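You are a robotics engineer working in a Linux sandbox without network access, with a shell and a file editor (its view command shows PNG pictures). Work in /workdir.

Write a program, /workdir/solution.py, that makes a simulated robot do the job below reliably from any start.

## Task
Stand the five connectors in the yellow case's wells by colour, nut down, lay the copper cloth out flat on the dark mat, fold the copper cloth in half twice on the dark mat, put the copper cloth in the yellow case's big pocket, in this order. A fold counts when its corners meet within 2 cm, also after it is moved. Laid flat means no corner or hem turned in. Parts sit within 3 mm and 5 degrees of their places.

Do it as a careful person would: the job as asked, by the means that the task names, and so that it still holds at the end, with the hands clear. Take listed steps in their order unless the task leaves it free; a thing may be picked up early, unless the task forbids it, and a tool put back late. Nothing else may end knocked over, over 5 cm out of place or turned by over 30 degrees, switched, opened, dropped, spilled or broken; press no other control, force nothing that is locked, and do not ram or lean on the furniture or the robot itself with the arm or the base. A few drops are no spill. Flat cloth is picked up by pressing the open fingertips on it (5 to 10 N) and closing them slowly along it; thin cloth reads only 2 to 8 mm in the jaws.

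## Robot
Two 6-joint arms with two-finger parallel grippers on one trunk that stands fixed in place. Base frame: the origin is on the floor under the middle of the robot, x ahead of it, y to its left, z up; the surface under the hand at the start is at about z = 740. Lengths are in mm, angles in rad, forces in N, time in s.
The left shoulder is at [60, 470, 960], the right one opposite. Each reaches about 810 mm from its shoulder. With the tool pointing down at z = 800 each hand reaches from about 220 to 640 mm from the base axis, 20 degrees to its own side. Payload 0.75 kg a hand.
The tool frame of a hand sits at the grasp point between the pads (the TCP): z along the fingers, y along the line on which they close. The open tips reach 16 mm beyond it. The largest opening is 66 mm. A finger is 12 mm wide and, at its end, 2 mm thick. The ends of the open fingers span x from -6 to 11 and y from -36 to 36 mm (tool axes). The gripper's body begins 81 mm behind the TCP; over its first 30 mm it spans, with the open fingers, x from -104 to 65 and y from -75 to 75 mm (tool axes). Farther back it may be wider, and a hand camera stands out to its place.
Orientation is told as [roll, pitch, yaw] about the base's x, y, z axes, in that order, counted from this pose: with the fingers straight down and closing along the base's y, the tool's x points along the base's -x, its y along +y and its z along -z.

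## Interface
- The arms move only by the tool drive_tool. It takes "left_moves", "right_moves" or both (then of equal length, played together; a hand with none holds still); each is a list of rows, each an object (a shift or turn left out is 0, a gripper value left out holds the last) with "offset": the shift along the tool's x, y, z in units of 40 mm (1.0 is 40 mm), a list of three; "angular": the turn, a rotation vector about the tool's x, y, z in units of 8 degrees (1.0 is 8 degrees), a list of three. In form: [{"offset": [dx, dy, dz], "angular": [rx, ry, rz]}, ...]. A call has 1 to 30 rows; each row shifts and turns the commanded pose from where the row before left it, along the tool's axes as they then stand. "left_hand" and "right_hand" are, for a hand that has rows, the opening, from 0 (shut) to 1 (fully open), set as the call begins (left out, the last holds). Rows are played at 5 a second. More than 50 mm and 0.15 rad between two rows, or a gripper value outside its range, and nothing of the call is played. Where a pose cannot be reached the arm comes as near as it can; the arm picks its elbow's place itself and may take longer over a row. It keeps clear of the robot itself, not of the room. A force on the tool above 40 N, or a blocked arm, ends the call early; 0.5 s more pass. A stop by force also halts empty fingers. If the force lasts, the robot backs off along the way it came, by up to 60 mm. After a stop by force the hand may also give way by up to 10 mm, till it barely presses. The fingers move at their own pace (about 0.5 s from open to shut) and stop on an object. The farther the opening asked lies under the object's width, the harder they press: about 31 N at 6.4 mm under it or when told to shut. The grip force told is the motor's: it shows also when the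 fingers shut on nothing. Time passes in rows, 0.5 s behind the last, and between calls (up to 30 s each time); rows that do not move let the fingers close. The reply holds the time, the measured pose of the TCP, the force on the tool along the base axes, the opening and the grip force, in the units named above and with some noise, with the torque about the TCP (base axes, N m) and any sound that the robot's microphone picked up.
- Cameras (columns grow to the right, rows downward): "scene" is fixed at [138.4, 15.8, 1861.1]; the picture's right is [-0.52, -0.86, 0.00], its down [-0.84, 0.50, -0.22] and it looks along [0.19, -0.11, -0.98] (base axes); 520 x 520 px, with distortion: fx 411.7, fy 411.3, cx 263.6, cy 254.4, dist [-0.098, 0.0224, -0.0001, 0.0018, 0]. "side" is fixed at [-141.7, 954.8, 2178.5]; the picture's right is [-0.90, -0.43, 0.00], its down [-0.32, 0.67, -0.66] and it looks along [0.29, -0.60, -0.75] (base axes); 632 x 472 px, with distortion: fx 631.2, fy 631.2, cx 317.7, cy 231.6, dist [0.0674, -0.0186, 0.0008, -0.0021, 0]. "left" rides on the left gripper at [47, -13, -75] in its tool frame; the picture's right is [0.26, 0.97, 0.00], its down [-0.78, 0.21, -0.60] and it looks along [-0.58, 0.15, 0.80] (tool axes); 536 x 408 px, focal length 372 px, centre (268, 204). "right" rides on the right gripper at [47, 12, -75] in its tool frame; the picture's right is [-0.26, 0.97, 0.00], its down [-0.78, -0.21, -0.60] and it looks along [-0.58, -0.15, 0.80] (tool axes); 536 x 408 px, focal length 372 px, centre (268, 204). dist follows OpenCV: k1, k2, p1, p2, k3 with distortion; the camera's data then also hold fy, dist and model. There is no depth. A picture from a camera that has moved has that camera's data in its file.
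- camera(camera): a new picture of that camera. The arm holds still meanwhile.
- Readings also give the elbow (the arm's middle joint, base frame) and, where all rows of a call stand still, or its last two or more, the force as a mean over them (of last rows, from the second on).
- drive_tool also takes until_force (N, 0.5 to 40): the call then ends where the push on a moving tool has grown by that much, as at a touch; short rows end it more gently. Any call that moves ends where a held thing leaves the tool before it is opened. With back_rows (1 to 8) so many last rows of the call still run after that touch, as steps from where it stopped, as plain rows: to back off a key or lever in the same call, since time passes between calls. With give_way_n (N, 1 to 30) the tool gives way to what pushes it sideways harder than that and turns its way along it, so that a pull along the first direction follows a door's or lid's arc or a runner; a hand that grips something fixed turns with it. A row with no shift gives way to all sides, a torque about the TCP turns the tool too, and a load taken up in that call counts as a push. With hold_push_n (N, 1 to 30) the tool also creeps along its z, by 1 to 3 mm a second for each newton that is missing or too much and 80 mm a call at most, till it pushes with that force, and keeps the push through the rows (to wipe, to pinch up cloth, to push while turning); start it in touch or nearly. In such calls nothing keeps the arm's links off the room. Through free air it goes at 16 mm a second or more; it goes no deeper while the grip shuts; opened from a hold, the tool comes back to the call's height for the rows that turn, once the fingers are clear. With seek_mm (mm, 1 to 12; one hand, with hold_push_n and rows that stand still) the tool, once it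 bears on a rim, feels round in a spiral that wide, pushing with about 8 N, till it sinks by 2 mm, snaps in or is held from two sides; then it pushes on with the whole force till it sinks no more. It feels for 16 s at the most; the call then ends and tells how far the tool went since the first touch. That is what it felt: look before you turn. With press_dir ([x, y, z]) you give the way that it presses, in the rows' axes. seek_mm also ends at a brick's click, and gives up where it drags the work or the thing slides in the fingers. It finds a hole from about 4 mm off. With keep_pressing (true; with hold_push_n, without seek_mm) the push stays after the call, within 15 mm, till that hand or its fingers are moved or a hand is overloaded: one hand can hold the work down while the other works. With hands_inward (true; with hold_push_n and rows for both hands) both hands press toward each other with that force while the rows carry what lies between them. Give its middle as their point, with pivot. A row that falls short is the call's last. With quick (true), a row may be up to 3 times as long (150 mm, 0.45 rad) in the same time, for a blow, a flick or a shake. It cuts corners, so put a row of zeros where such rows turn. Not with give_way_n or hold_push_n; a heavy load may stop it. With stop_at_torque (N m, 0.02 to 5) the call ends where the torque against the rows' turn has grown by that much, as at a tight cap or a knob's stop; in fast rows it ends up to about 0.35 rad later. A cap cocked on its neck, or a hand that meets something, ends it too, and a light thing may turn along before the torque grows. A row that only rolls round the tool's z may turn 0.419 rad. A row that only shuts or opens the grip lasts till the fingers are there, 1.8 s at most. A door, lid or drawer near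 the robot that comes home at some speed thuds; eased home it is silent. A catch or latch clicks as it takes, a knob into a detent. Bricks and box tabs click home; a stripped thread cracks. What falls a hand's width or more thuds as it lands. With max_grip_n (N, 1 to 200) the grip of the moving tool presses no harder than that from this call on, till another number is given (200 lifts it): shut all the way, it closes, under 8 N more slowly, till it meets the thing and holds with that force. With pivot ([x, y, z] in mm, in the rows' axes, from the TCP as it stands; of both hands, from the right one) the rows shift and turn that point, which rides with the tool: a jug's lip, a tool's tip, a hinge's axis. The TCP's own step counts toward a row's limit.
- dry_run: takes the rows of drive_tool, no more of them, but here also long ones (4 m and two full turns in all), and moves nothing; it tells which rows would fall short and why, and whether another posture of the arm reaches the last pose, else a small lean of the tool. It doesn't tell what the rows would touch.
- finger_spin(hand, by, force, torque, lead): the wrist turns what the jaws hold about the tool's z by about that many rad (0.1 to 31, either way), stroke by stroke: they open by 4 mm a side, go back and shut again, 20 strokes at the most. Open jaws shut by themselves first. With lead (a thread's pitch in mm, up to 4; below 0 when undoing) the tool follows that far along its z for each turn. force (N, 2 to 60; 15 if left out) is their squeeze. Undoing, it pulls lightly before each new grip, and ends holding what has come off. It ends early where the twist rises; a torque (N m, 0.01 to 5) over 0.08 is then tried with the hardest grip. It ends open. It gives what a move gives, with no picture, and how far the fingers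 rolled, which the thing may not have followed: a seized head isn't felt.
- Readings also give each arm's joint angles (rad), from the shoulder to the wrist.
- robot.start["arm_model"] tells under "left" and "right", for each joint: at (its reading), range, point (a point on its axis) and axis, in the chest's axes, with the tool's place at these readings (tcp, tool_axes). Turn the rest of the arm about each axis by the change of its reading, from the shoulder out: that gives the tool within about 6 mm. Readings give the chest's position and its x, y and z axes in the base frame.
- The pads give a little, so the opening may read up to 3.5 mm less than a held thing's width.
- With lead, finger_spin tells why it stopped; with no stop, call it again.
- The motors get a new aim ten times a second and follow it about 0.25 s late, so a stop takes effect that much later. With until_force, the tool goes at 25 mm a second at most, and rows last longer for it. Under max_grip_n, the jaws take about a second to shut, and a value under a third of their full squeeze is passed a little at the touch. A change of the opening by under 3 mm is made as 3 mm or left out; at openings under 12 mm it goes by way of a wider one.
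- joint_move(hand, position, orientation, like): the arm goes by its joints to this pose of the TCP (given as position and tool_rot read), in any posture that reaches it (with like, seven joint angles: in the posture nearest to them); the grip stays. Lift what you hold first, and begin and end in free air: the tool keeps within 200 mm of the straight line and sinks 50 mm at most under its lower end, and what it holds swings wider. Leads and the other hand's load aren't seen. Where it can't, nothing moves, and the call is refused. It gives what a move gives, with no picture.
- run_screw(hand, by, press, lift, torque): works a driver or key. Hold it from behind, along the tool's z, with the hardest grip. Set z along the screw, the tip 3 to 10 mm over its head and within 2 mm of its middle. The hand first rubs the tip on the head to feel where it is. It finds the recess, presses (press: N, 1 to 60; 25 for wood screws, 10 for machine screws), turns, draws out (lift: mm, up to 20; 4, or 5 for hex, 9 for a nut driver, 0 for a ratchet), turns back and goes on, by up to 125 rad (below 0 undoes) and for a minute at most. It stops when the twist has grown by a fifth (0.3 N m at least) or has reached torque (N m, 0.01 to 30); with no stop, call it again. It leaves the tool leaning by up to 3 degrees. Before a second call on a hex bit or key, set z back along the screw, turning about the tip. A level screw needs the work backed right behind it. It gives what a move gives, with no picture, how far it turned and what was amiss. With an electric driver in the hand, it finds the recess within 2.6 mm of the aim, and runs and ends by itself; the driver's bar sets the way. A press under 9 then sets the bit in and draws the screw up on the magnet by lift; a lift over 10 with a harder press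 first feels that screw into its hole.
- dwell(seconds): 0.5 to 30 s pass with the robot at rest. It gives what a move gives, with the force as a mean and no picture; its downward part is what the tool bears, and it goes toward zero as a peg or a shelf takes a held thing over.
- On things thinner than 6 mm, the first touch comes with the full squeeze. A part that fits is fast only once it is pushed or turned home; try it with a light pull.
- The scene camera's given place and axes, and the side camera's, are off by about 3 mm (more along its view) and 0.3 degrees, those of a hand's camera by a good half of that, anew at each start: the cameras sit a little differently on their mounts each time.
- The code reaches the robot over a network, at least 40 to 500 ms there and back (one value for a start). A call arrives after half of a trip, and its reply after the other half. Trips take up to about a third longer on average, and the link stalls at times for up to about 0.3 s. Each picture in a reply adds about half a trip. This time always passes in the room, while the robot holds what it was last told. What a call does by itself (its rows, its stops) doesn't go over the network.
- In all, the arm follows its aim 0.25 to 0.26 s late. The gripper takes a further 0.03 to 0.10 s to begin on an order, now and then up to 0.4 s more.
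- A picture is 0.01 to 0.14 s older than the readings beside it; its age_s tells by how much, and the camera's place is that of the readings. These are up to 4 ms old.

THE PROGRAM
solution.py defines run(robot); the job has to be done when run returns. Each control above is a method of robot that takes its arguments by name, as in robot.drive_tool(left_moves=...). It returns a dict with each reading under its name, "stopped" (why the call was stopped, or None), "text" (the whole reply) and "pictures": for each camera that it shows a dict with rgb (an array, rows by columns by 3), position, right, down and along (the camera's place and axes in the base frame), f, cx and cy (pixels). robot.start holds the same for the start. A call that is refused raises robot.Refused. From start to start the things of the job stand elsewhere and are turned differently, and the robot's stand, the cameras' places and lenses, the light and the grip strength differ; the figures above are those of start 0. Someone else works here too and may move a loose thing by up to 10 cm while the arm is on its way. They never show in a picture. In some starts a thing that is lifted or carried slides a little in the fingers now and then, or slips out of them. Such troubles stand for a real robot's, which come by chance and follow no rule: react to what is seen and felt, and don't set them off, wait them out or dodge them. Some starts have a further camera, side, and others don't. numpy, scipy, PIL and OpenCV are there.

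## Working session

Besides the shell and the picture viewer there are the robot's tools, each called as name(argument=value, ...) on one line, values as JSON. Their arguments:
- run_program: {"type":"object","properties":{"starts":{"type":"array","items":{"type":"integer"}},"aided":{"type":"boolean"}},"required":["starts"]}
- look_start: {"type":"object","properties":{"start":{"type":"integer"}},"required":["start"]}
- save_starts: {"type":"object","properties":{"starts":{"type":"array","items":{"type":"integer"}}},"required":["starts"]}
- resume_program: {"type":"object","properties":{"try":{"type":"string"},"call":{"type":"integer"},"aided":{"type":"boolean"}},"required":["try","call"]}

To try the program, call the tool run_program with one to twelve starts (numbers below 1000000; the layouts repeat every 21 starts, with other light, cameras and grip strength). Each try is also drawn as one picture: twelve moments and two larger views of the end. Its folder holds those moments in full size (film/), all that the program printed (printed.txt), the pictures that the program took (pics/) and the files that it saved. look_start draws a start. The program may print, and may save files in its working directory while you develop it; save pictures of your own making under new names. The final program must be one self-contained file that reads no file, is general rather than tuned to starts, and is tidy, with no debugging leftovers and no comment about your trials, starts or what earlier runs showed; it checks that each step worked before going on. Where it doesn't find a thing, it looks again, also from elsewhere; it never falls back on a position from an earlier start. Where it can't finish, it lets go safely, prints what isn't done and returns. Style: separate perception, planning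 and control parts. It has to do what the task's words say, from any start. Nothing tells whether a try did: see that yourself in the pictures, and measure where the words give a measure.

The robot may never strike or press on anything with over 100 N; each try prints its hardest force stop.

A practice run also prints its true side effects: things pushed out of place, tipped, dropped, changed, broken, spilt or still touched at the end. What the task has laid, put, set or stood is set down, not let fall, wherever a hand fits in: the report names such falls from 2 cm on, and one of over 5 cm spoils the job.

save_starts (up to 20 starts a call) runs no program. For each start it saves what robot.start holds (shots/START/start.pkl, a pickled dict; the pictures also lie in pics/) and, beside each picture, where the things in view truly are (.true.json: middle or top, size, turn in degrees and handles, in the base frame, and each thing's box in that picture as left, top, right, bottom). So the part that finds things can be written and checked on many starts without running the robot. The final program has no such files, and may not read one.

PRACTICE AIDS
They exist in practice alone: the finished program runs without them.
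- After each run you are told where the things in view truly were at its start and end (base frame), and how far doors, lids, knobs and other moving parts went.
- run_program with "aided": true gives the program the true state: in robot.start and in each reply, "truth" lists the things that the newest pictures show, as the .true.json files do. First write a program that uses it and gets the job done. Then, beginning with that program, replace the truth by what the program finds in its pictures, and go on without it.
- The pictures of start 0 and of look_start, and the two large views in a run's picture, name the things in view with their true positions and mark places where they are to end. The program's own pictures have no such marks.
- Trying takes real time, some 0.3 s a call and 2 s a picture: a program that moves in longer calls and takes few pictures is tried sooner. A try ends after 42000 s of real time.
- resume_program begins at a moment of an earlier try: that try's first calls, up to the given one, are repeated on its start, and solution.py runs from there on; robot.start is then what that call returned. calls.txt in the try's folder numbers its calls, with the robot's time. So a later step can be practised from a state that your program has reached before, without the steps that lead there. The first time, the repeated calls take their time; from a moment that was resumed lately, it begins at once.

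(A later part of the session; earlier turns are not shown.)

```bash
cd /workdir; cat src/35_cloth.py src/40_planning.py
```

```text
# ======================================================================================
# Perception: the cloth
# ======================================================================================

TABLE = Plan((150, -660), (740, 640), 1.5)


class Tip:
    """A pointed place on the cloth's outline. flaw is how far it is from a flat, square corner (mm)."""

    def __init__(self, xy, outward, angle=np.pi / 2, flaw=0.0):
        self.xy, self.outward, self.angle, self.flaw = np.asarray(xy, float), unit(outward), angle, flaw


def copper_map(view, grid, z):
    """Where on a grid of points at that height the picture shows copper cloth."""
    pixels = view.project(at_height(grid, z))
    chroma = view.sample(view.chroma, pixels)
    redness = chroma[..., 0] - 0.45 * chroma[..., 1]
    seen = view.shows(pixels, none_of(DARK, RED, YELLOW))
    slate = ndimage.maximum_filter(view.labels == SLATE, 7)
    mask = seen & (redness > np.where(view.pick(slate, pixels, False), 0.14, 0.17))
    return cv2.morphologyEx(mask.astype(np.uint8), cv2.MORPH_OPEN, np.ones((3, 3)))


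class Shape:
    """The cloth's outline from above, as points STEP mm apart, anticlockwise."""

    STEP = 2.0

    def __init__(self, contour):
        if cv2.contourArea(contour.astype(np.float32), True) < 0:
            contour = contour[::-1]
        contour = ndimage.gaussian_filter1d(contour, 1.2, axis=0, mode="wrap")
        closed = np.vstack([contour, contour[:1]])
        run = np.r_[0, np.cumsum(norm(np.diff(closed, axis=0)))]
        stations = np.arange(0, run[-1], self.STEP)
        self.points = np.stack([np.interp(stations, run, closed[:, k]) for k in (0, 1)], 1)
        moments = cv2.moments(self.points.astype(np.float32))
        self.share = moments["m00"] / CLOTH_SIDE ** 2
        self.middle = np.array([moments["m10"], moments["m01"]]) / moments["m00"]

    @staticmethod
    def seen_in(view):
        """The largest patch of cloth on the table, or None."""
        contours, _ = cv2.findContours(copper_map(view, TABLE.xy, MAT_Z + 2), cv2.RETR_EXTERNAL, cv2.CHAIN_APPROX_NONE)
        largest = max(contours, key=cv2.contourArea, default=None)
        if largest is None or cv2.contourArea(largest) * TABLE.cell ** 2 < 0.05 * CLOTH_SIDE ** 2:
            return None
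        return Shape(TABLE.to_xy(largest[:, 0]))

    def stretch(self, index, first, last):
        """The points from first to last mm along the outline from a point."""
        steps = np.arange(round(first / self.STEP), round(last / self.STEP) + 1)
        return self.points[(index + steps) % len(self.points)]

    def tip_at(self, index, leg=40):
        legs = [self.stretch(index, -leg, -8)[::-1], self.stretch(index, 8, leg)]
        ways = [unit(part[-4:].mean(0) - part[:4].mean(0)) for part in legs]
        bends = [np.abs((part - part.mean(0)) @ left_of(along)).max() for part, along in zip(legs, ways)]
        angle = wrap(heading(ways[0]) - heading(ways[1]) - np.pi) + np.pi
        normals = left_of(np.array(ways))
        point = self.points[index]
        offsets = [(part.mean(0) - point) @ normal for part, normal in zip(legs, normals)]
        blunt = norm(np.linalg.lstsq(normals, offsets, rcond=0.1)[0])
        flaw = sum(bends) + max(0.0, blunt - 3) + 20 * abs(angle - np.pi / 2)
        outward = unit(point - self.stretch(index, -24, 24).mean(0))
        return Tip(point + 2.5 * outward, outward, angle, flaw)

    def tips(self):
        """All pointed places, the most like a corner first."""
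        before, after = (np.roll(self.points, k, 0) for k in (8, -8))
        bulge = ((self.points - before) * -left_of(unit(after - before))).sum(1)
        peaks = (bulge == ndimage.maximum_filter1d(bulge, 15, mode="wrap")) & (bulge > 4)
        return sorted((self.tip_at(index) for index in np.flatnonzero(peaks)), key=lambda tip: tip.flaw)

    def farthest(self, direction):
        return self.tip_at(int((self.points @ direction).argmax()))

    def ends(self):
        """The two tips that lie farthest apart."""
        apart = norm(self.points[:, None] - self.points[None])
        return [self.tip_at(index) for index in np.unravel_index(apart.argmax(), apart.shape)]

    def apex(self, ends):
        """The tip farthest from the line through the ends, and how far that is."""
        across = left_of(unit(ends[0].xy - ends[1].xy))
        heights = (self.points - ends[0].xy) @ across
        index = np.abs(heights).argmax()
        return self.tip_at(int(index)), abs(heights[index])

    def box(self):
        """The corners of the tightest rectangle round it, anticlockwise."""
        corners = cv2.boxPoints(cv2.minAreaRect(self.points.astype(np.float32))).astype(float)
        return corners[np.argsort(heading((corners - corners.mean(0)).T))]

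    def corners(self):
        """The tips toward the rectangle's corners."""
        box = self.box()
        return [self.farthest(unit(box[k] - box[k - 1]) + unit(box[k] - box[k - 3])) for k in range(4)]

    def frame(self):
        """Where the outer lines of its four sides meet, anticlockwise from the near right."""
        box = self.box()
        normals, offsets = [], []
        for a, b in zip(np.roll(box, 1, 0), box):
            along = unit(b - a)
            run, depth = (self.points - a) @ along, (self.points - a) @ left_of(along)
            near = (depth < 45) & (np.abs(run / norm(b - a) - 0.5) < 0.38)
            run, depth, line = run[near], depth[near], np.zeros(2)
            for slack in (20, 10, 5, 3, 3) * int(near.sum() > 10):
                miss = depth - np.polyval(line, run)
                line = np.polyfit(run, depth, 1, w=1 / np.hypot(1, np.maximum(miss, -0.3 * miss) * 2 / slack))
            normals.append(left_of(along) - line[0] * along)
            offsets.append(normals[-1] @ a + line[1])
        return np.array([np.linalg.solve([normals[k], normals[k - 3]], [offsets[k], offsets[k - 3]]) for k in range(4)])

    def beyond(self, xy):
        """How far a point lies outside the outline (below 0: inside)."""
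        return -cv2.pointPolygonTest(self.points.astype(np.float32), (float(xy[0]), float(xy[1])), True)

    def dents(self, least):
        """Places where the outline falls short of its frame by more than that, the deepest first."""
        corners = self.frame()
        border = np.vstack([np.linspace(a, b, 40, endpoint=False) for a, b in zip(corners, np.roll(corners, -1, 0))])
        depths = np.array([self.beyond(xy) for xy in border])
        dents = []
        for k in np.argsort(-depths):
            if depths[k] > least and all(norm(border[k] - dent.xy) > 65 for dent in dents):
                inner = self.points[norm(self.points - border[k]) < depths[k] + 2].mean(0)
                dents.append(Tip(inner, border[k] - inner, flaw=depths[k]))
        return dents


def corner_tips(corners):
    """The tips of a four-sided frame."""
    return [Tip(corners[k], unit(corners[k] - corners[k - 1]) + unit(corners[k] - corners[k - 3])) for k in range(4)]


def side_lengths(corners):
    return norm(np.roll(corners, -1, 0) - corners)


def tip_near(view, tip, z, slack):
    """The tip as a hand's camera shows it from close by; None if it isn't within slack."""
    plan = Plan(tip.xy - 25 - slack, tip.xy + 25 + slack, 0.75)
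    offsets = plan.xy[copper_map(view, plan.xy, z) > 0] - tip.xy
    along, across = offsets @ tip.outward, offsets @ left_of(tip.outward)
    near = (np.abs(across) < 16) & (along > -10 - slack)
    if near.sum() < 40:
        return None
    reach = along[near] - 0.15 * np.abs(across[near])
    offset = offsets[near][reach > reach.max() - 0.8].mean(0)
    return Tip(tip.xy + offset, tip.outward, tip.angle, tip.flaw) if norm(offset) < slack else None


def hem_offset(view, start, along, outward, z, slack):
    """How far outward of the line from start a hem shows, 12 to 50 mm along it; None if it doesn't."""
    depths = np.arange(-slack, slack + 9, 0.5)
    grid = start + np.arange(12, 50.0)[:, None, None] * along + depths[:, None] * outward
    copper = copper_map(view, grid, z) > 0
    ground = view.shows(view.project(at_height(grid, z)), any_of(SLATE, WOOD, YELLOW)) & ~copper
    edges = []
    for cloth, free in zip(copper, ground):
        ends = [k for k in np.flatnonzero(cloth[:-18] & ~cloth[1:-17]) if not cloth[k + 1:k + 18].any()]
        edges += [depths[k] for k in ends[:1] if free[k + 10:k + 18].sum() > 4]
    return np.median(edges) if len(edges) >= 8 else None


def corner_near(view, tip, z, slack):
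    """A square corner where its hems meet, whether or not its tip is raised; None if they don't show."""
    normals = [unit(tip.outward + side * left_of(tip.outward)) for side in (1, -1)]
    xy = tip.xy
    for reach in (slack, 10):
        offsets = [hem_offset(view, xy, -normals[1 - k], normals[k], z, reach) for k in (0, 1)]
        xy = xy + sum(offset * normal for offset, normal in zip(offsets, normals) if offset is not None)
    return None if None in offsets else Tip(xy, tip.outward)


# ======================================================================================
# Planning
# ======================================================================================

def finger_room(p, gap, posts):
    """The least distance from the fingers, which widen upward, to posts [x, y, top, radius]."""
    rise = posts[:, 2] - (p[2] - TIP)
    posts, rise = posts[rise > -3], np.maximum(rise[rise > -3], 0)
    x, y = np.abs(unplaced(p[[0, 1, 3]], posts)).T
    beside = np.maximum(x - 10 - 0.3 * rise, 0)
    behind = np.maximum(np.maximum(y - gap / 2 - 3 - 0.22 * rise, gap / 2 - y), 0)
    return np.min(np.hypot(beside, behind) - posts[:, 3], initial=100.0)


def roomy_pose(arm, xy, z, gap, posts, liked_yaw):
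    """The upright pose there that leaves the fingers most room among the posts."""
    poses = [pose(xy, z, yaw) for yaw in arm.bearing(xy) + np.arange(-100, 101, 5) * DEG]
    poses.sort(key=lambda p: 2 * abs(p[3] - liked_yaw) - min(finger_room(p, gap, posts), 16))
    for p in poses:
        if all(arm.joints_for(raised(p, dz)) is not None for dz in (0, 100)):
            return p
    return None


def pinch_pose(arm, tip, z, depth, tilt=0.0, bias=0.0, liked_lean=0.0):
    """Fingers that close on the tip's outward line, depth mm inside it, the outer one lower by tilt.

    Both fingertips have to bear, so the hand may only lean across that line, on which it then
    sets their lower edges. Where that is not enough to reach, the line is turned.
    bias tells which of two opposite yaws is wanted.
    """
    xy = tip.xy - depth * tip.outward
    bearing = arm.bearing(xy)
    swing = bias + wrap(heading(tip.outward) + np.pi / 2 - bearing - bias, np.pi)
    for share in np.arange(1, -0.01, -0.05):
        yaw = bearing + share * swing
        closing = left_of(way(yaw)) * np.sign(left_of(way(yaw)) @ tip.outward)
        for lean in sorted(np.arange(-0.36, 0.63, 0.03), key=lambda lean: abs(lean - liked_lean)):
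            edge = FINGER_HALF * np.clip(lean / 0.1, -1, 1)
            p = by_tips(pose(xy + edge * way(yaw), z + edge * np.sin(lean), yaw, lean * way(yaw) - tilt * closing))
            if arm.takes(p) and arm.joints_for(raised(p, 55)) is not None:
                return p
    return None


def pinch_cost(arm, tip):
    """How awkward the tip is for this arm, in rad of leaning and turning."""
    p = pinch_pose(arm, tip, MAT_Z, 11)
    if p is None:
        return np.inf
    return norm(p[4:]) + 2 * abs(way(p[3]) @ tip.outward)


def share_out(arms, tips):
    """Gives two tips to the hands. Returns how awkward that is, and which hand takes which."""
    spots = dict(zip(HANDS, sorted(tips, key=lambda tip: -tip.xy[1])))
    across = unit(spots["left"].xy - spots["right"].xy)[1]
    return sum(pinch_cost(arms[hand], spots[hand]) for hand in HANDS) + 1 - across, spots


def turns_over(spots, shape):
    """Whether cloth that is lifted by these tips and drawn toward the robot lands on its other face."""
    return left_of(spots["left"].xy - spots["right"].xy) @ (shape.middle - spots["right"].xy) > 0


def best_edge(arms, pairs, shape):
    """Of pairs of neighbouring corners, the one to lay the cloth by. Turning it over undoes curls."""
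    def cost(pair):
        awkward, spots = share_out(arms, pair)
        return 10 * awkward + pair[0].flaw + pair[1].flaw - 10 * turns_over(spots, shape)

    return share_out(arms, min(pairs, key=cost))[1]


def best_tip(arm, shape):
    """The tip of a heap that looks most like a free corner; None if the arm reaches none."""
    costs = {tip: tip.flaw + 8 * pinch_cost(arm, tip) + 0.1 * tip.xy[0] for tip in shape.tips()[:6]}
    return min((tip for tip in costs if np.isfinite(costs[tip])), key=costs.get, default=None)


def cloth_place(mat):
    """Where the middle of the flat cloth should be: on the mat, and in good reach of both hands."""
    return np.array([np.clip(441, mat[0] - 35, mat[0] + 25), np.clip(-25, mat[1] - 32, mat[1] + 32)])


def is_square(shape):
    """Whether all of the cloth lies open, but for its corners."""
    return shape.share > 0.94 and side_lengths(shape.frame()).min() > CLOTH_SIDE - 16


def lies_ready(shape, mat):
    """Whether the open cloth lies on the mat, straight and in reach."""
    corners = shape.frame()
    askew = heading(corners[1] + corners[2] - corners[0] - corners[3])
    return (np.abs(unplaced(mat, corners)).max() < MAT_HALF + 2 and abs(askew) < 10 * DEG
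            and norm(shape.middle - cloth_place(mat)) < 35 and corners[:, 0].min() > 262)
```

```bash
cd /workdir; cat src/50_control.py src/60_survey.py
```

```text
# ======================================================================================
# Control: the robot's calls, in true poses
# ======================================================================================

OUT_OF_REACH = "out of reach"


class Rig:
    """Moves the hands and takes pictures, with the arms' errors taken out."""

    MAX_ROWS = 30

    def __init__(self, robot):
        self.robot = robot
        self.readings = {key: value for key, value in robot.start.items() if key != "pictures"}
        chest = np.array(self.readings["chest position"])
        self.arms = {hand: Arm(self.readings["arm_model"][hand], chest) for hand in HANDS}
        self.aims = {hand: self.read_frame(hand) for hand in HANDS}
        self.tones = {}
        self.scene_twist = np.zeros(6)

    def call(self, control, **arguments):
        reply = getattr(self.robot, control)(**arguments)
        self.readings.update({key: value for key, value in reply.items() if key != "pictures"})
        return reply

    def joints(self, hand):
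        return np.array(self.readings[hand + "_joint angles"])[Arm.JOINTS]

    def read_frame(self, hand):
        rotation = Rotation.from_euler("xyz", self.readings[hand + "_tool_rot"]).as_matrix()
        return frame(rotation @ FINGERS_DOWN, self.readings[hand + "_position"])

    def tool(self, hand):
        return self.arms[hand].correction(self.joints(hand)) @ self.read_frame(hand)

    def pose(self, hand):
        tool = self.tool(hand)
        return pose_of(tool, self.arms[hand].bearing(tool[:3, 3]) - self.joints(hand)[5] * self.arms[hand].roll_sign)

    def lag(self, hand):
        """The twist from where the hand was told to be to where it is."""
        step = np.linalg.inv(self.aims[hand]) @ self.read_frame(hand)
        return np.r_[rotvec_of(step[:3, :3]), step[:3, 3]]

    def gap(self, hand):
        return self.readings[hand + "_finger_gap"]

    def force(self, hand):
        return np.array(self.readings[hand + "_wrist_force"])

    def look(self, camera):
        view = View(self.call("camera", camera=camera)["pictures"][camera], self.tones.get(camera))
        if camera in HANDS:
            view.joints, view.tool, view.gap = self.joints(camera), self.tool(camera), self.gap(camera)
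            view.frame = self.arms[camera].true_camera(view.joints, view.read_frame)
        else:
            view.frame = view.read_frame @ twist(self.scene_twist)
        return view

    def rows(self, hand, poses, start, longest=1.0):
        """Rows that lead from the read frame start through the true poses."""
        arm, q, rows = self.arms[hand], self.joints(hand), []
        for p in poses:
            solved = arm.joints_for(p, 0.0)
            q = q if solved is None else solved
            goal = np.linalg.inv(arm.correction(q)) @ frame_of(p)
            step = np.linalg.inv(start) @ goal
            shift, rotvec = step[:3, 3], rotvec_of(step[:3, :3])
            shift = shift * min(1.0, longest * 49 / max(norm(shift), 1e-9))
            rotvec = rotvec * min(1.0, longest * 0.148 / max(norm(rotvec), 1e-9))
            rows.append(np.r_[rotvec, shift])
            start = start @ twist(rows[-1])
        return rows

    @staticmethod
    def moves(rows):
        return {hand + "_moves": [{"offset": (s[3:] / 40).tolist(), "angular": (s[:3] / (8 * DEG)).tolist()}
                                  for s in steps] for hand, steps in rows.items()}

    def drive(self, rows, gaps=None, **options):
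        """Plays rows (hand: list of twists in the tool's axes). Gives why it stopped, or None."""
        count = len(next(iter(rows.values())))
        for first in range(0, count, self.MAX_ROWS):
            part = {hand: steps[first:first + self.MAX_ROWS] for hand, steps in rows.items()}
            arguments = self.moves(part)
            if first == 0:
                arguments.update({hand + "_hand": float(gap / FULL_GAP) for hand, gap in (gaps or {}).items()})
            reply = self.call("drive_tool", **arguments, **options)
            stopped = reply["stopped"] or (OUT_OF_REACH if OUT_OF_REACH in reply["text"] else None)
            for hand, steps in part.items():
                for step in steps:
                    self.aims[hand] = self.aims[hand] @ twist(step)
                if stopped or "hold_push_n" in options or norm(self.lag(hand)[3:]) > 25:
                    self.aims[hand] = self.read_frame(hand)
            if stopped:
                return stopped
        return None

    def glide(self, paths, pace=35.0, gaps=None, rest=0, heed=0.2, **options):
        """Leads the hands through their poses (hand: list of poses), pace mm a row.

        heed: the share of the joints' present lag that the way makes up for.
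        """
        paths = {hand: [self.pose(hand), *path] for hand, path in paths.items()}
        legs = {hand: list(zip(path, path[1:])) for hand, path in paths.items()}
        poses = {hand: [] for hand in paths}
        for leg in zip(*legs.values()):
            count = max(max(norm(b[:3] - a[:3]) / pace, norm(b[3:] - a[3:]) / min(0.125, pace / 150))
                        for a, b in leg)
            count = max(1, int(np.ceil(count - 0.2)))
            for hand, (a, b) in zip(paths, leg):
                poses[hand] += [a + (b - a) * (k + 1) / count for k in range(count)]
        for hand in paths:
            self.aims[hand] = self.aims[hand] @ twist(heed * self.lag(hand))
        rows = {hand: self.rows(hand, poses[hand], self.aims[hand]) + [np.zeros(6)] * rest
                for hand in paths}
        return self.drive(rows, gaps, **options)

    def settle(self, goals, **options):
        """A short step to the goals (hand: pose) that makes up for the joints' present lag."""
        if self.glide({hand: [goal] for hand, goal in goals.items()}, pace=5, heed=0.75, **options):
            raise Setback("the way is blocked")

    def descend(self, goals, heights, offset=raised, **options):
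        """Comes down on the goals step by step. The joints keep turning one way, so their lag is steady."""
        for height in heights:
            self.settle({hand: offset(goal, height) for hand, goal in goals.items()}, **options)

    def still(self, hands, count, gaps=None, **options):
        return self.drive({hand: [np.zeros(6)] * count for hand in hands}, gaps, **options)


# ======================================================================================
# The job
# ======================================================================================

PARK = {"left": pose((170, 690), 1020, 0.6), "right": pose((170, -690), 1020, -0.6)}

# Places from which the hands look at the landmarks: offset, height, yaw, lean (degrees).
SURVEY_VIEWS = {
    "right": [("case", (-170, 0), 1030, 0, (0, 0)), ("case", (-120, 0), 880, 0, (0, 0)),
              ("case", (-100, 60), 900, -55, (0, 0)), ("case", (-60, -20), 960, 10, (-22, 0)),
              ("case", (-110, -70), 900, 65, (0, 0)), ("mat", (-130, -200), 1000, 45, (0, 0)),
              ("mat", (-110, -60), 900, 130, (10, 15)), ("mat", (-60, -70), 940, 55, (12, 16)),
              ("mat", (60, -120), 890, -40, (20, 15))],
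    "left": [("mat", (-160, 140), 1030, -40, (0, 0)), ("mat", (-100, 200), 900, 0, (0, 0)),
             ("mat", (60, 170), 870, 5, (22, -12)), ("mat", (-60, 50), 950, -80, (10, -20)),
             ("mat", (-120, -30), 890, -90, (12, -30)), ("mat", (-110, 130), 890, -140, (0, 0)),
             ("mat", (-130, 150), 880, 100, (0, 0))],
}


class Job:
    def __init__(self, robot):
        self.rig = Rig(robot)
        self.mat = self.case = None
        self.touch = np.array([2.0, 2.0])

    def park(self, *hands):
        rig = self.rig
        paths = {}
        for hand in hands:
            now = rig.pose(hand)
            if norm(now[:3] - PARK[hand][:3]) > 40:
                clear = now if now[2] > 900 else rig.arms[hand].reaching(now[:2], 890, now[3], now[4:])
                paths[hand] = [clear, PARK[hand]]
        if paths:
            rig.glide(paths, pace=45)

    def find_landmarks(self):
        """Finds the mat and the case again, with the hands out of the scene camera's way."""
        self.park(*HANDS)
        scene = self.rig.look("scene")
        mat, case = find_mat(scene), find_case(scene)
        if mat is not None and norm(mat[:2] - self.mat[:2]) > 4:
            self.mat = mat
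        if case is not None:
            self.case = case
        return scene

    def survey(self):
        """Finds the mat and the case, and measures each arm's errors against them."""
        rig = self.rig
        self.park(*HANDS)
        scene = rig.look("scene")
        self.mat = find_mat(scene)
        rig.tones["scene"] = scene.tone_on(self.mat)
        scene.set_tone(rig.tones["scene"])
        self.case = find_case(scene)
        survey = Survey(rig.arms, self.mat, self.case)
        survey.add("scene", scene, 0.9 * DEG)
        for hand in HANDS:
            for count, (landmark, offset, z, yaw, lean) in enumerate(SURVEY_VIEWS[hand]):
                goal = pose(getattr(survey, landmark)[:2] + offset, z, yaw * DEG, np.array(lean) * DEG)
                if rig.arms[hand].joints_for(goal) is None:
                    print("unreachable", hand, count)
                    continue
                rig.glide({hand: [goal]}, pace=45, rest=1)
                view = rig.look(hand)
                tone = None if hand in rig.tones else view.tone_on(survey.mat)
                if tone:
                    rig.tones[hand] = tone
                    view.set_tone(tone)
                if survey.add(hand, view, (9 if count == 0 else 2.7) * DEG):
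                    survey.solve()
            self.park(hand)
        self.mat, self.case, rig.scene_twist = survey.mat, survey.case, survey.scene_twist
```

```bash
cd /workdir; cat src/80_cloth.py
```

```text
# Pinches, one after another till one holds: opening, depth inside the edge, push, tilt.
ONE_LAYER = [(34, 11, 5, 1.5 * DEG), (44, 15, 5, 1.5 * DEG), (56, 21, 6, 1 * DEG)]
TWO_LAYERS = [(44, 15, 5, 5 * DEG), (54, 19, 6, 5 * DEG)]
FOUR_LAYERS = [(48, 11, 5, 6 * DEG), (60, 18, 6, 6 * DEG)]
SIDE = {"left": 1, "right": -1}
EASY_REACH = 700.0
BLADE = 18.0
SLOW_GRIP, FIRM_GRIP = 7.8, 25.0
SLOW_JAW_STEP = 1.65


class Hold:
    """How a hand holds a tip: its yaw and lean at the pinch, the way to its outer finger,
    and the way from the tip to the held place on the flat cloth."""

    SLIP = 3.0

    def __init__(self, p, gap, tip):
        self.yaw, self.lean = p[3], p[4:]
        self.outer = left_of(way(p[3])) * np.sign(left_of(way(p[3])) @ tip.outward)
        self.offset = moved(frame_of(p), TIP * UP)[:2] - (gap / 2 - self.SLIP) * self.outer - tip.xy

    def turn_to(self, outer):
        return wrap(heading(outer) - heading(self.outer))


class Handling:
    """Takes, carries and lays the cloth."""

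    def __init__(self, job):
        self.job, self.rig, self.arms = job, job.rig, job.rig.arms
        self.held = {}

    def shape(self):
        self.job.park(*HANDS)
        shape = Shape.seen_in(self.rig.look("scene"))
        if shape is None:
            raise Setback("the cloth is not to be seen")
        return shape

    def floor(self, hand, xy=None):
        """The height at which this hand meets what lies under the cloth."""
        z = MAT_Z if xy is None else support_z(xy, self.job.mat, self.job.case)
        return z + self.job.touch[HANDS.index(hand)]

    def holds(self, hand):
        return 0.9 < self.rig.gap(hand) < 20

    def tips(self, hand):
        return moved(self.rig.tool(hand), TIP * UP)

    def move(self, stations, **options):
        """Leads the hands through stations (hand: pose)."""
        stopped = self.rig.glide({hand: [station[hand] for station in stations] for hand in stations[0]}, **options)
        if stopped and stopped != OUT_OF_REACH:
            raise Setback(stopped)

    def carry(self, stations, **options):
        self.move(stations, **options)
        if not all(self.holds(hand) for hand in stations[0]):
            raise Setback("the cloth has left the fingers")

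    def hover(self, poses, gap):
        """Brings the hands to these poses from above."""
        over = {hand: self.arms[hand].reaching(p[:2], 870, p[3], p[4:]) for hand, p in poses.items()}
        near = all(norm(self.rig.pose(hand)[:2] - p[:2]) < 60 for hand, p in poses.items())
        self.move([over] * (not near) + [poses], pace=45, gaps=dict.fromkeys(poses, gap), rest=1, max_grip_n=FIRM_GRIP)

    def pinch_poses(self, spots, depth, tilt, bias=0.0, leans=None):
        poses = {hand: pinch_pose(self.arms[hand], tip, self.floor(hand, tip.xy), depth, tilt, bias,
                                  leans[hand] if leans else 0.0) for hand, tip in spots.items()}
        if any(p is None for p in poses.values()):
            raise Setback("a corner is out of reach")
        return poses

    def take(self, spots, pinches=ONE_LAYER, finders=None, **style):
        """Pinches a tip with each hand. finders tells for each hand how its camera finds the tip."""
        spots, waiting = dict(spots), list(spots)
        for gap, depth, push, tilt in pinches:
            poses = self.pinch_poses({hand: spots[hand] for hand in waiting}, depth, tilt, **style)

            def aim(slack):
                for hand in waiting:
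                    view, z = self.rig.look(hand), self.floor(hand, spots[hand].xy)
                    seen = (finders[hand] if finders else tip_near)(view, spots[hand], z, slack)
                    if seen is not None:
                        poses[hand][:2] += seen.xy - spots[hand].xy
                        spots[hand] = seen
                    elif slack > 20 and tip_near(view, spots[hand], z, 45) is None:
                        raise Setback("a corner is not where it was")

            self.hover({hand: backed(p, 50) for hand, p in poses.items()}, FULL_GAP)
            aim(24)
            self.rig.descend(poses, [34, 20], backed)
            aim(12)
            self.touch_down(poses, gap, push)
            self.held.update({hand: Hold(self.rig.pose(hand), gap, spots[hand]) for hand in waiting})
            self.shut(waiting, push)
            waiting = [hand for hand in waiting if not self.holds(hand)]
            if not waiting:
                return spots
            self.rig.still(waiting, 1, gaps=dict.fromkeys(waiting, 20))
            self.move([self.lift_off(waiting)], pace=15)
        raise Setback("the fingers get no hold on the cloth")

    def touch_down(self, poses, gap, push):
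        """Presses the open fingertips down at these poses."""
        rig = self.rig
        for height in (12, 10, 9):
            rig.descend(poses, [height], gaps=dict.fromkeys(poses, gap))
            if all(norm(rig.pose(hand)[:2] - p[:2]) < 2.5 for hand, p in poses.items()):
                break
        rig.descend(poses, [3, -2])
        for _ in range(3):
            rig.still(poses, 4, hold_push_n=push)
            heights = {hand: rig.pose(hand)[2] - p[2] for hand, p in poses.items()}
            if max(heights.values()) < 6:
                break
        for hand, height in heights.items():
            self.job.touch[HANDS.index(hand)] += 0.3 * np.clip(height, -3, 3)

    def shut(self, hands, push):
        """Closes slowly. The hand moves so that its inner finger stands still and the outer one gathers the tip."""
        count = int(max(self.rig.gap(hand) for hand in hands) / 2 / SLOW_JAW_STEP) + 4
        rows = {}
        for hand in hands:
            inward = -np.sign(self.rig.tool(hand)[:2, 1] @ self.held[hand].outer)
            runs = 3 + np.minimum(SLOW_JAW_STEP * np.arange(1, count + 1), self.rig.gap(hand) / 2)
            rows[hand] = [np.r_[0, 0, 0, 0, inward * step, 0] for step in np.diff(runs, prepend=0)]
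        shut = dict.fromkeys(hands, 0)
        self.rig.drive(rows, gaps=shut, hold_push_n=push, max_grip_n=SLOW_GRIP)
        self.rig.still(hands, 2, gaps=shut, hold_push_n=push, max_grip_n=FIRM_GRIP)

    def station(self, places, height, turns, leans=None):
        """Poses with the fingertips that high over the mat, each hand turned from its yaw at the pinch."""
        poses = {}
        for hand, xy in places.items():
            arm = self.arms[hand]
            yaw = np.clip(self.held[hand].yaw + turns[hand], arm.bearing(xy) - 2.3, arm.bearing(xy) + 2.3)
            poses[hand] = arm.reaching(xy, self.floor(hand) + height, yaw, leans[hand] if leans else (0.0, 0.0))
        return poses

    def lift_off(self, hands, height=30):
        return {hand: raised(self.rig.pose(hand), height) for hand in hands}

    def release(self, poses, gap=22):
        """Comes down to the poses, opens and rises straight, so that nothing is drawn along."""
        self.rig.descend(poses, [14, 6, 0])
        self.rig.still(poses, 2, gaps=dict.fromkeys(poses, gap))
        self.move([self.lift_off(poses, 25), self.lift_off(poses, 55)], pace=12)

    def let_go(self):
        """Lowers whatever the hands still hold to the mat, and opens them."""
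        holding = [hand for hand in HANDS if self.holds(hand)]
        places = {hand: self.tips(hand)[:2] for hand in holding}
        if any(self.tips(hand)[2] > MAT_Z + 40 for hand in holding):
            middle = np.mean(list(places.values()), 0)
            shift = np.clip((420, self.job.mat[1] / 2) - middle, -400, 400)
            turns = dict.fromkeys(holding, 0.0)
            places = {hand: xy + shift for hand, xy in places.items()}
            height = max(self.tips(hand)[2] for hand in holding) - MAT_Z
            self.rig.glide({hand: [self.station({hand: xy}, z, turns)[hand] for z in (max(height, 130), 30)]
                            for hand, xy in places.items()}, pace=20)
        self.rig.still(HANDS, 2, gaps=dict.fromkeys(HANDS, 40))


class Spreading(Handling):
    """Lays the cloth out flat, by way of a roll with a corner at each end and a triangle."""

    MOST_STEPS = 12
    MOST_DENT = 10.0

    def run(self):
        """Gives the flat cloth's shape."""
        history = []
        for _ in range(self.MOST_STEPS):
            shape = self.shape()
            if is_square(shape) and lies_ready(shape, self.job.mat) and not shape.dents(self.MOST_DENT):
                return shape
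            step, *arguments = self.next_step(shape, history)
            history.append(step)
            try:
                step(*arguments)
            except Setback:
                self.let_go()
        raise Setback("the cloth does not come to lie flat")

    def next_step(self, shape, history):
        ends = shape.ends()
        apex, height = shape.apex(ends)
        long = norm(ends[0].xy - ends[1].xy) > 385
        if is_square(shape) and lies_ready(shape, self.job.mat) and history[-2:] != [self.brush] * 2:
            return self.brush, shape.dents(self.MOST_DENT)[0], shape
        if shape.share > 0.68:
            corners = shape.corners()
            return self.lay_by_edge, best_edge(self.arms, zip(corners, corners[1:] + corners[:1]), shape), shape
        if long and height > 150:
            return self.lay_by_edge, best_edge(self.arms, [(apex, end) for end in ends], shape), shape
        if long:
            return self.stretch_diagonal, share_out(self.arms, ends)[1]
        if history[-1:] == [self.drag_out] and shape.middle[1] > 100:
            return self.drag_out, max(ends, key=lambda tip: tip.xy[1]), shape
        return self.drag_out, best_tip(self.arms["left"], shape), shape

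    def unroll(self, targets, turns, leans=None, height=20.0):
        """Lets the held tips down on the targets, and strokes them outward with the opened fingers."""
        leans = leans or {hand: -0.35 * tip.outward for hand, tip in targets.items()}
        places = {hand: tip.xy - (BLADE + 0.6 * height) * tip.outward for hand, tip in targets.items()}
        self.rig.descend(self.station(places, height, turns, leans), [7, 0])
        self.rig.still(targets, 1, gaps=dict.fromkeys(targets, 26))
        away = {}
        for hand, tip in targets.items():
            run = np.clip(EASY_REACH - norm(places[hand] - self.arms[hand].shoulder[:2]), 0, 32)
            away.update(self.station({hand: places[hand] + run * tip.outward}, height + 8, turns, leans))
        self.move([away, {hand: raised(p, 50) for hand, p in away.items()}], pace=12)

    def drag_out(self, tip, shape):
        """Hangs the cloth from one tip and draws it out: the far corner comes to lie at the other end."""
        tail, along = np.array([400.0, 390.0]), np.array([0.0, -1.0])
        self.take({"left": tip})
        turn_by = self.held["left"].turn_to(along)

        def station(xy, height, share=1.0):
            return self.station({"left": xy}, height, {"left": share * turn_by})

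        self.carry([self.lift_off(["left"]), station(shape.middle, 250, 0.5), station(tail, 475)], pace=28, rest=4)
        self.carry([station(tail + run * along, height) for run, height in ((45, 410), (230, 225), (415, 50))], pace=24)
        self.unroll({"left": Tip(tail + 475 * along, along)}, {"left": turn_by}, {"left": (0.0, 0.0)})

    def stretch_diagonal(self, spots):
        """Lifts two opposite corners and lays the cloth as a triangle that points to the robot."""
        self.take(spots)
        outwards = {hand: np.array([0.0, SIDE[hand]]) for hand in HANDS}
        turns = {hand: self.held[hand].turn_to(outwards[hand]) for hand in HANDS}
        y, half = self.job.mat[1] / 2 + 40, CLOTH_SIDE / np.sqrt(2)

        def station(x, height, slack=2):
            return self.station({hand: (x, y) + (half - BLADE - slack) * outwards[hand] for hand in HANDS}, height, turns)

        self.carry([self.lift_off(HANDS), station(350, 180, 10), station(310, 265)], pace=24, rest=4)
        self.carry([station(335, 200), station(510, 40)], pace=20)
        self.unroll({hand: Tip((540, y) + (half + 8) * outwards[hand], outwards[hand]) for hand in HANDS},
                    turns, {hand: -0.3 * outwards[hand] for hand in HANDS})

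    def lay_by_edge(self, spots, shape):
        """Lifts two neighbouring corners, wipes the far hem open, and lays the cloth toward the robot."""
        spots = self.take(spots)
        swing = wrap(np.pi / 2 - heading(spots["left"].xy - spots["right"].xy))
        turns = {hand: swing - 1.35 * SIDE[hand] * turns_over(spots, shape) for hand in HANDS}
        middle = cloth_place(self.job.mat)
        targets = {hand: Tip(middle + (-CLOTH_SIDE / 2 - 9, SIDE[hand] * (CLOTH_SIDE / 2 + 4)), (-1, SIDE[hand]))
                   for hand in HANDS}

        def places(run, slack=0.0):
            return {hand: tip.xy - (BLADE + 8) * tip.outward + (run, -SIDE[hand] * slack) for hand, tip in targets.items()}

        half_way = {hand: (spots[hand].xy + xy) / 2 for hand, xy in places(200, 8).items()}
        self.carry([self.lift_off(HANDS), self.station(half_way, 170, dict.fromkeys(HANDS, swing / 2)),
                    self.station(places(230, 3), 320, turns), self.station(places(310), 345, turns)], pace=25, rest=3)
        self.carry([self.station(places(run), height, turns) for run, height in
                    ((250, 270), (160, 215), (50, 215), (15, 345), (320, 345))], pace=25, rest=4)
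        self.carry([self.station(places(run), height, turns) for run, height in ((290, 290), (150, 140), (40, 42))], pace=20)
        self.unroll(targets, turns)

    def brush(self, dent, shape):
        """One hand holds the cloth down; the other passes outward just above it and turns a flap back."""
        hand, other = HANDS if dent.xy[1] > shape.middle[1] else HANDS[::-1]
        arm = self.arms[hand]
        yaw = arm.bearing(dent.xy) + wrap(heading(dent.outward) - arm.bearing(dent.xy), np.pi)

        def over(run):
            return arm.reaching(dent.xy + run * dent.outward, self.floor(hand) + 5, yaw)

        spot = shape.middle - 45 * unit(dent.xy - shape.middle) + (0, 40 * SIDE[other])
        pin = self.arms[other].reaching(spot, self.floor(other), self.arms[other].bearing(spot))
        runs = np.linspace(-dent.flaw - 25, dent.flaw + 8, 4)
        self.hover({hand: raised(over(runs[0] - 12), 55), other: raised(pin, 55)}, 0)
        self.rig.descend({hand: over(runs[0] - 12), other: pin}, [25, 10])
        self.rig.still([other], 4, hold_push_n=4, keep_pressing=True)
        self.rig.descend({hand: over(runs[0] - 6)}, [3])
        for run in runs:
            self.rig.descend({hand: over(run)}, [0])
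        self.move([{hand: raised(over(runs[-1]), 55), other: raised(pin, 55)}], pace=15)


def as_given(view, tip, z, slack):
    return None


class Folding(Handling):
    """Folds the flat cloth twice and puts it into the pocket."""

    # The way of a fold is a low roof, so that the half that lies still stays: share of the way, and of it as height.
    ROOF = [(0.03, 0.05), (0.25, 0.27), (0.5, 0.42), (0.72, 0.30), (0.9, 0.16)]
    SIGHT = 38.0
    HEIGHTS = (11, 15)

    def fold(self, spots, targets, pinches, finders, height, extra_leans, **style):
        """Lays the tips at the spots on the targets. Hands whose targets are true corners take aim by them."""
        rig, targets = self.rig, dict(targets)
        normal = unit(sum(targets[hand].xy - spots[hand].xy for hand in HANDS))
        aiming = [hand for hand in HANDS if finders[hand] is corner_near]

        def poses(places, z, share=1.0):
            turns = {hand: min(1.0, 1.3 * share) * self.held[hand].turn_to(-mirrored(self.held[hand].outer, normal))
                     for hand in places}
            return self.station(places, z, turns, {hand: turned(self.held[hand].lean, turns[hand])
                                                   + extra_leans(share)[hand] for hand in places})

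        def ends(hands=HANDS):
            return {hand: targets[hand].xy + mirrored(self.held[hand].offset, normal) for hand in hands}

        def sight(hand, view, slack):
            return tip_near(view, targets[hand], self.floor(hand), slack)

        planned = self.pinch_poses(spots, pinches[0][1], pinches[0][3], **style)
        self.held = {hand: Hold(planned[hand], pinches[0][0], spots[hand]) for hand in HANDS}
        self.hover(poses(ends(aiming), self.SIGHT), FULL_GAP)
        marks = {}
        for hand in aiming:
            view = rig.look(hand)
            targets[hand] = corner_near(view, targets[hand], self.floor(hand), 24) or targets[hand]
            marks[hand] = sight(hand, view, 30)
        self.take(spots, pinches, finders, **style)

        starts = {hand: self.tips(hand)[:2] for hand in HANDS}
        span, apart = norm(sum(ends()[hand] - starts[hand] for hand in HANDS)) / 2, norm(starts["left"] - starts["right"])

        def within_reach(places):
            places = dict(places)
            for hand in set(HANDS) - set(aiming):
                while norm(places[hand] - self.arms[hand].shoulder[:2]) > EASY_REACH:
                    places[hand] = places[hand] - 3 * normal
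            between = places["left"] - places["right"]
            shares = {hand: 0.5 if len(aiming) == 2 else float(hand not in aiming) for hand in HANDS}
            excess = max(0.0, norm(between) - apart - 6) * unit(between)
            return {hand: places[hand] - SIDE[hand] * shares[hand] * excess for hand in HANDS}

        def landing(z):
            places = within_reach(ends())
            return {hand: poses({hand: xy}, max(z, 0.7 * (ends()[hand] - xy) @ normal))[hand] for hand, xy in places.items()}

        last = within_reach(ends())
        self.carry([poses({hand: starts[hand] + share * (last[hand] - starts[hand]) for hand in HANDS}, rise * span + 4, share)
                    for share, rise in self.ROOF] + [landing(self.SIGHT + 8)], pace=16)
        rig.settle(landing(self.SIGHT))
        for hand in aiming:
            seen = sight(hand, rig.look(hand), 35)
            if seen and marks[hand]:
                targets[hand] = Tip(targets[hand].xy + seen.xy - marks[hand].xy, targets[hand].outward)
        self.targets = targets
        self.release(landing(height))

    def fold_once(self, shape):
        """Lays the far half on the near half."""
        near_right, far_right, far_left, near_left = corner_tips(shape.frame())
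        self.fold({"left": far_left, "right": far_right}, {"left": near_left, "right": near_right}, ONE_LAYER,
                  dict.fromkeys(HANDS, corner_near), self.HEIGHTS[0], lambda share: dict.fromkeys(HANDS, 0.0))

    def fold_again(self, shape):
        """Lays the left half on the right half. The hands lean apart to make room for each other."""
        near_right, far_right, far_left, near_left = corner_tips(shape.frame())
        along = unit(far_left.xy - far_right.xy)
        far_left.outward, far_right.outward = (unit(side * along - 0.42 * left_of(along)) for side in (1, -1))
        self.fold({"left": far_left, "right": near_left}, {"left": far_right, "right": near_right}, TWO_LAYERS,
                  {"left": as_given, "right": corner_near}, self.HEIGHTS[1],
                  lambda share: {"left": min(1.0, 4 * share) * np.array([0.05, -0.45]),
                                 "right": min(1.0, 2 * share) * np.array([0.0, 0.45])},
                  leans={"left": -0.18, "right": 0.24})

    def stow(self, shape):
        """Takes the packet by the middle of its last fold, where no layer can be missed, and lays it in the pocket."""
        far_left, near_left = shape.frame()[2:]
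        spine = Tip((far_left + near_left) / 2, left_of(far_left - near_left))
        self.take({"right": spine}, FOUR_LAYERS)
        middle, along = placed(self.job.case, POCKET_MIDDLE), way(self.job.case[2] + np.pi / 2)
        turn_by = self.held["right"].turn_to(along)

        def station(xy, height, share=1.0):
            return self.station({"right": xy}, height, {"right": share * turn_by})

        self.carry([self.lift_off(["right"]), station(spine.xy - 45 * spine.outward, 100, 0), station(shape.middle, 215, 0),
                    station(middle - 80 * along, 215)], pace=16, rest=4)
        self.carry([station(middle + run * along, height) for run, height in ((-82, 165), (-45, 128), (5, 85), (45, 42))], pace=12)
        self.release(station(middle + 54 * along, 16), 30)
```

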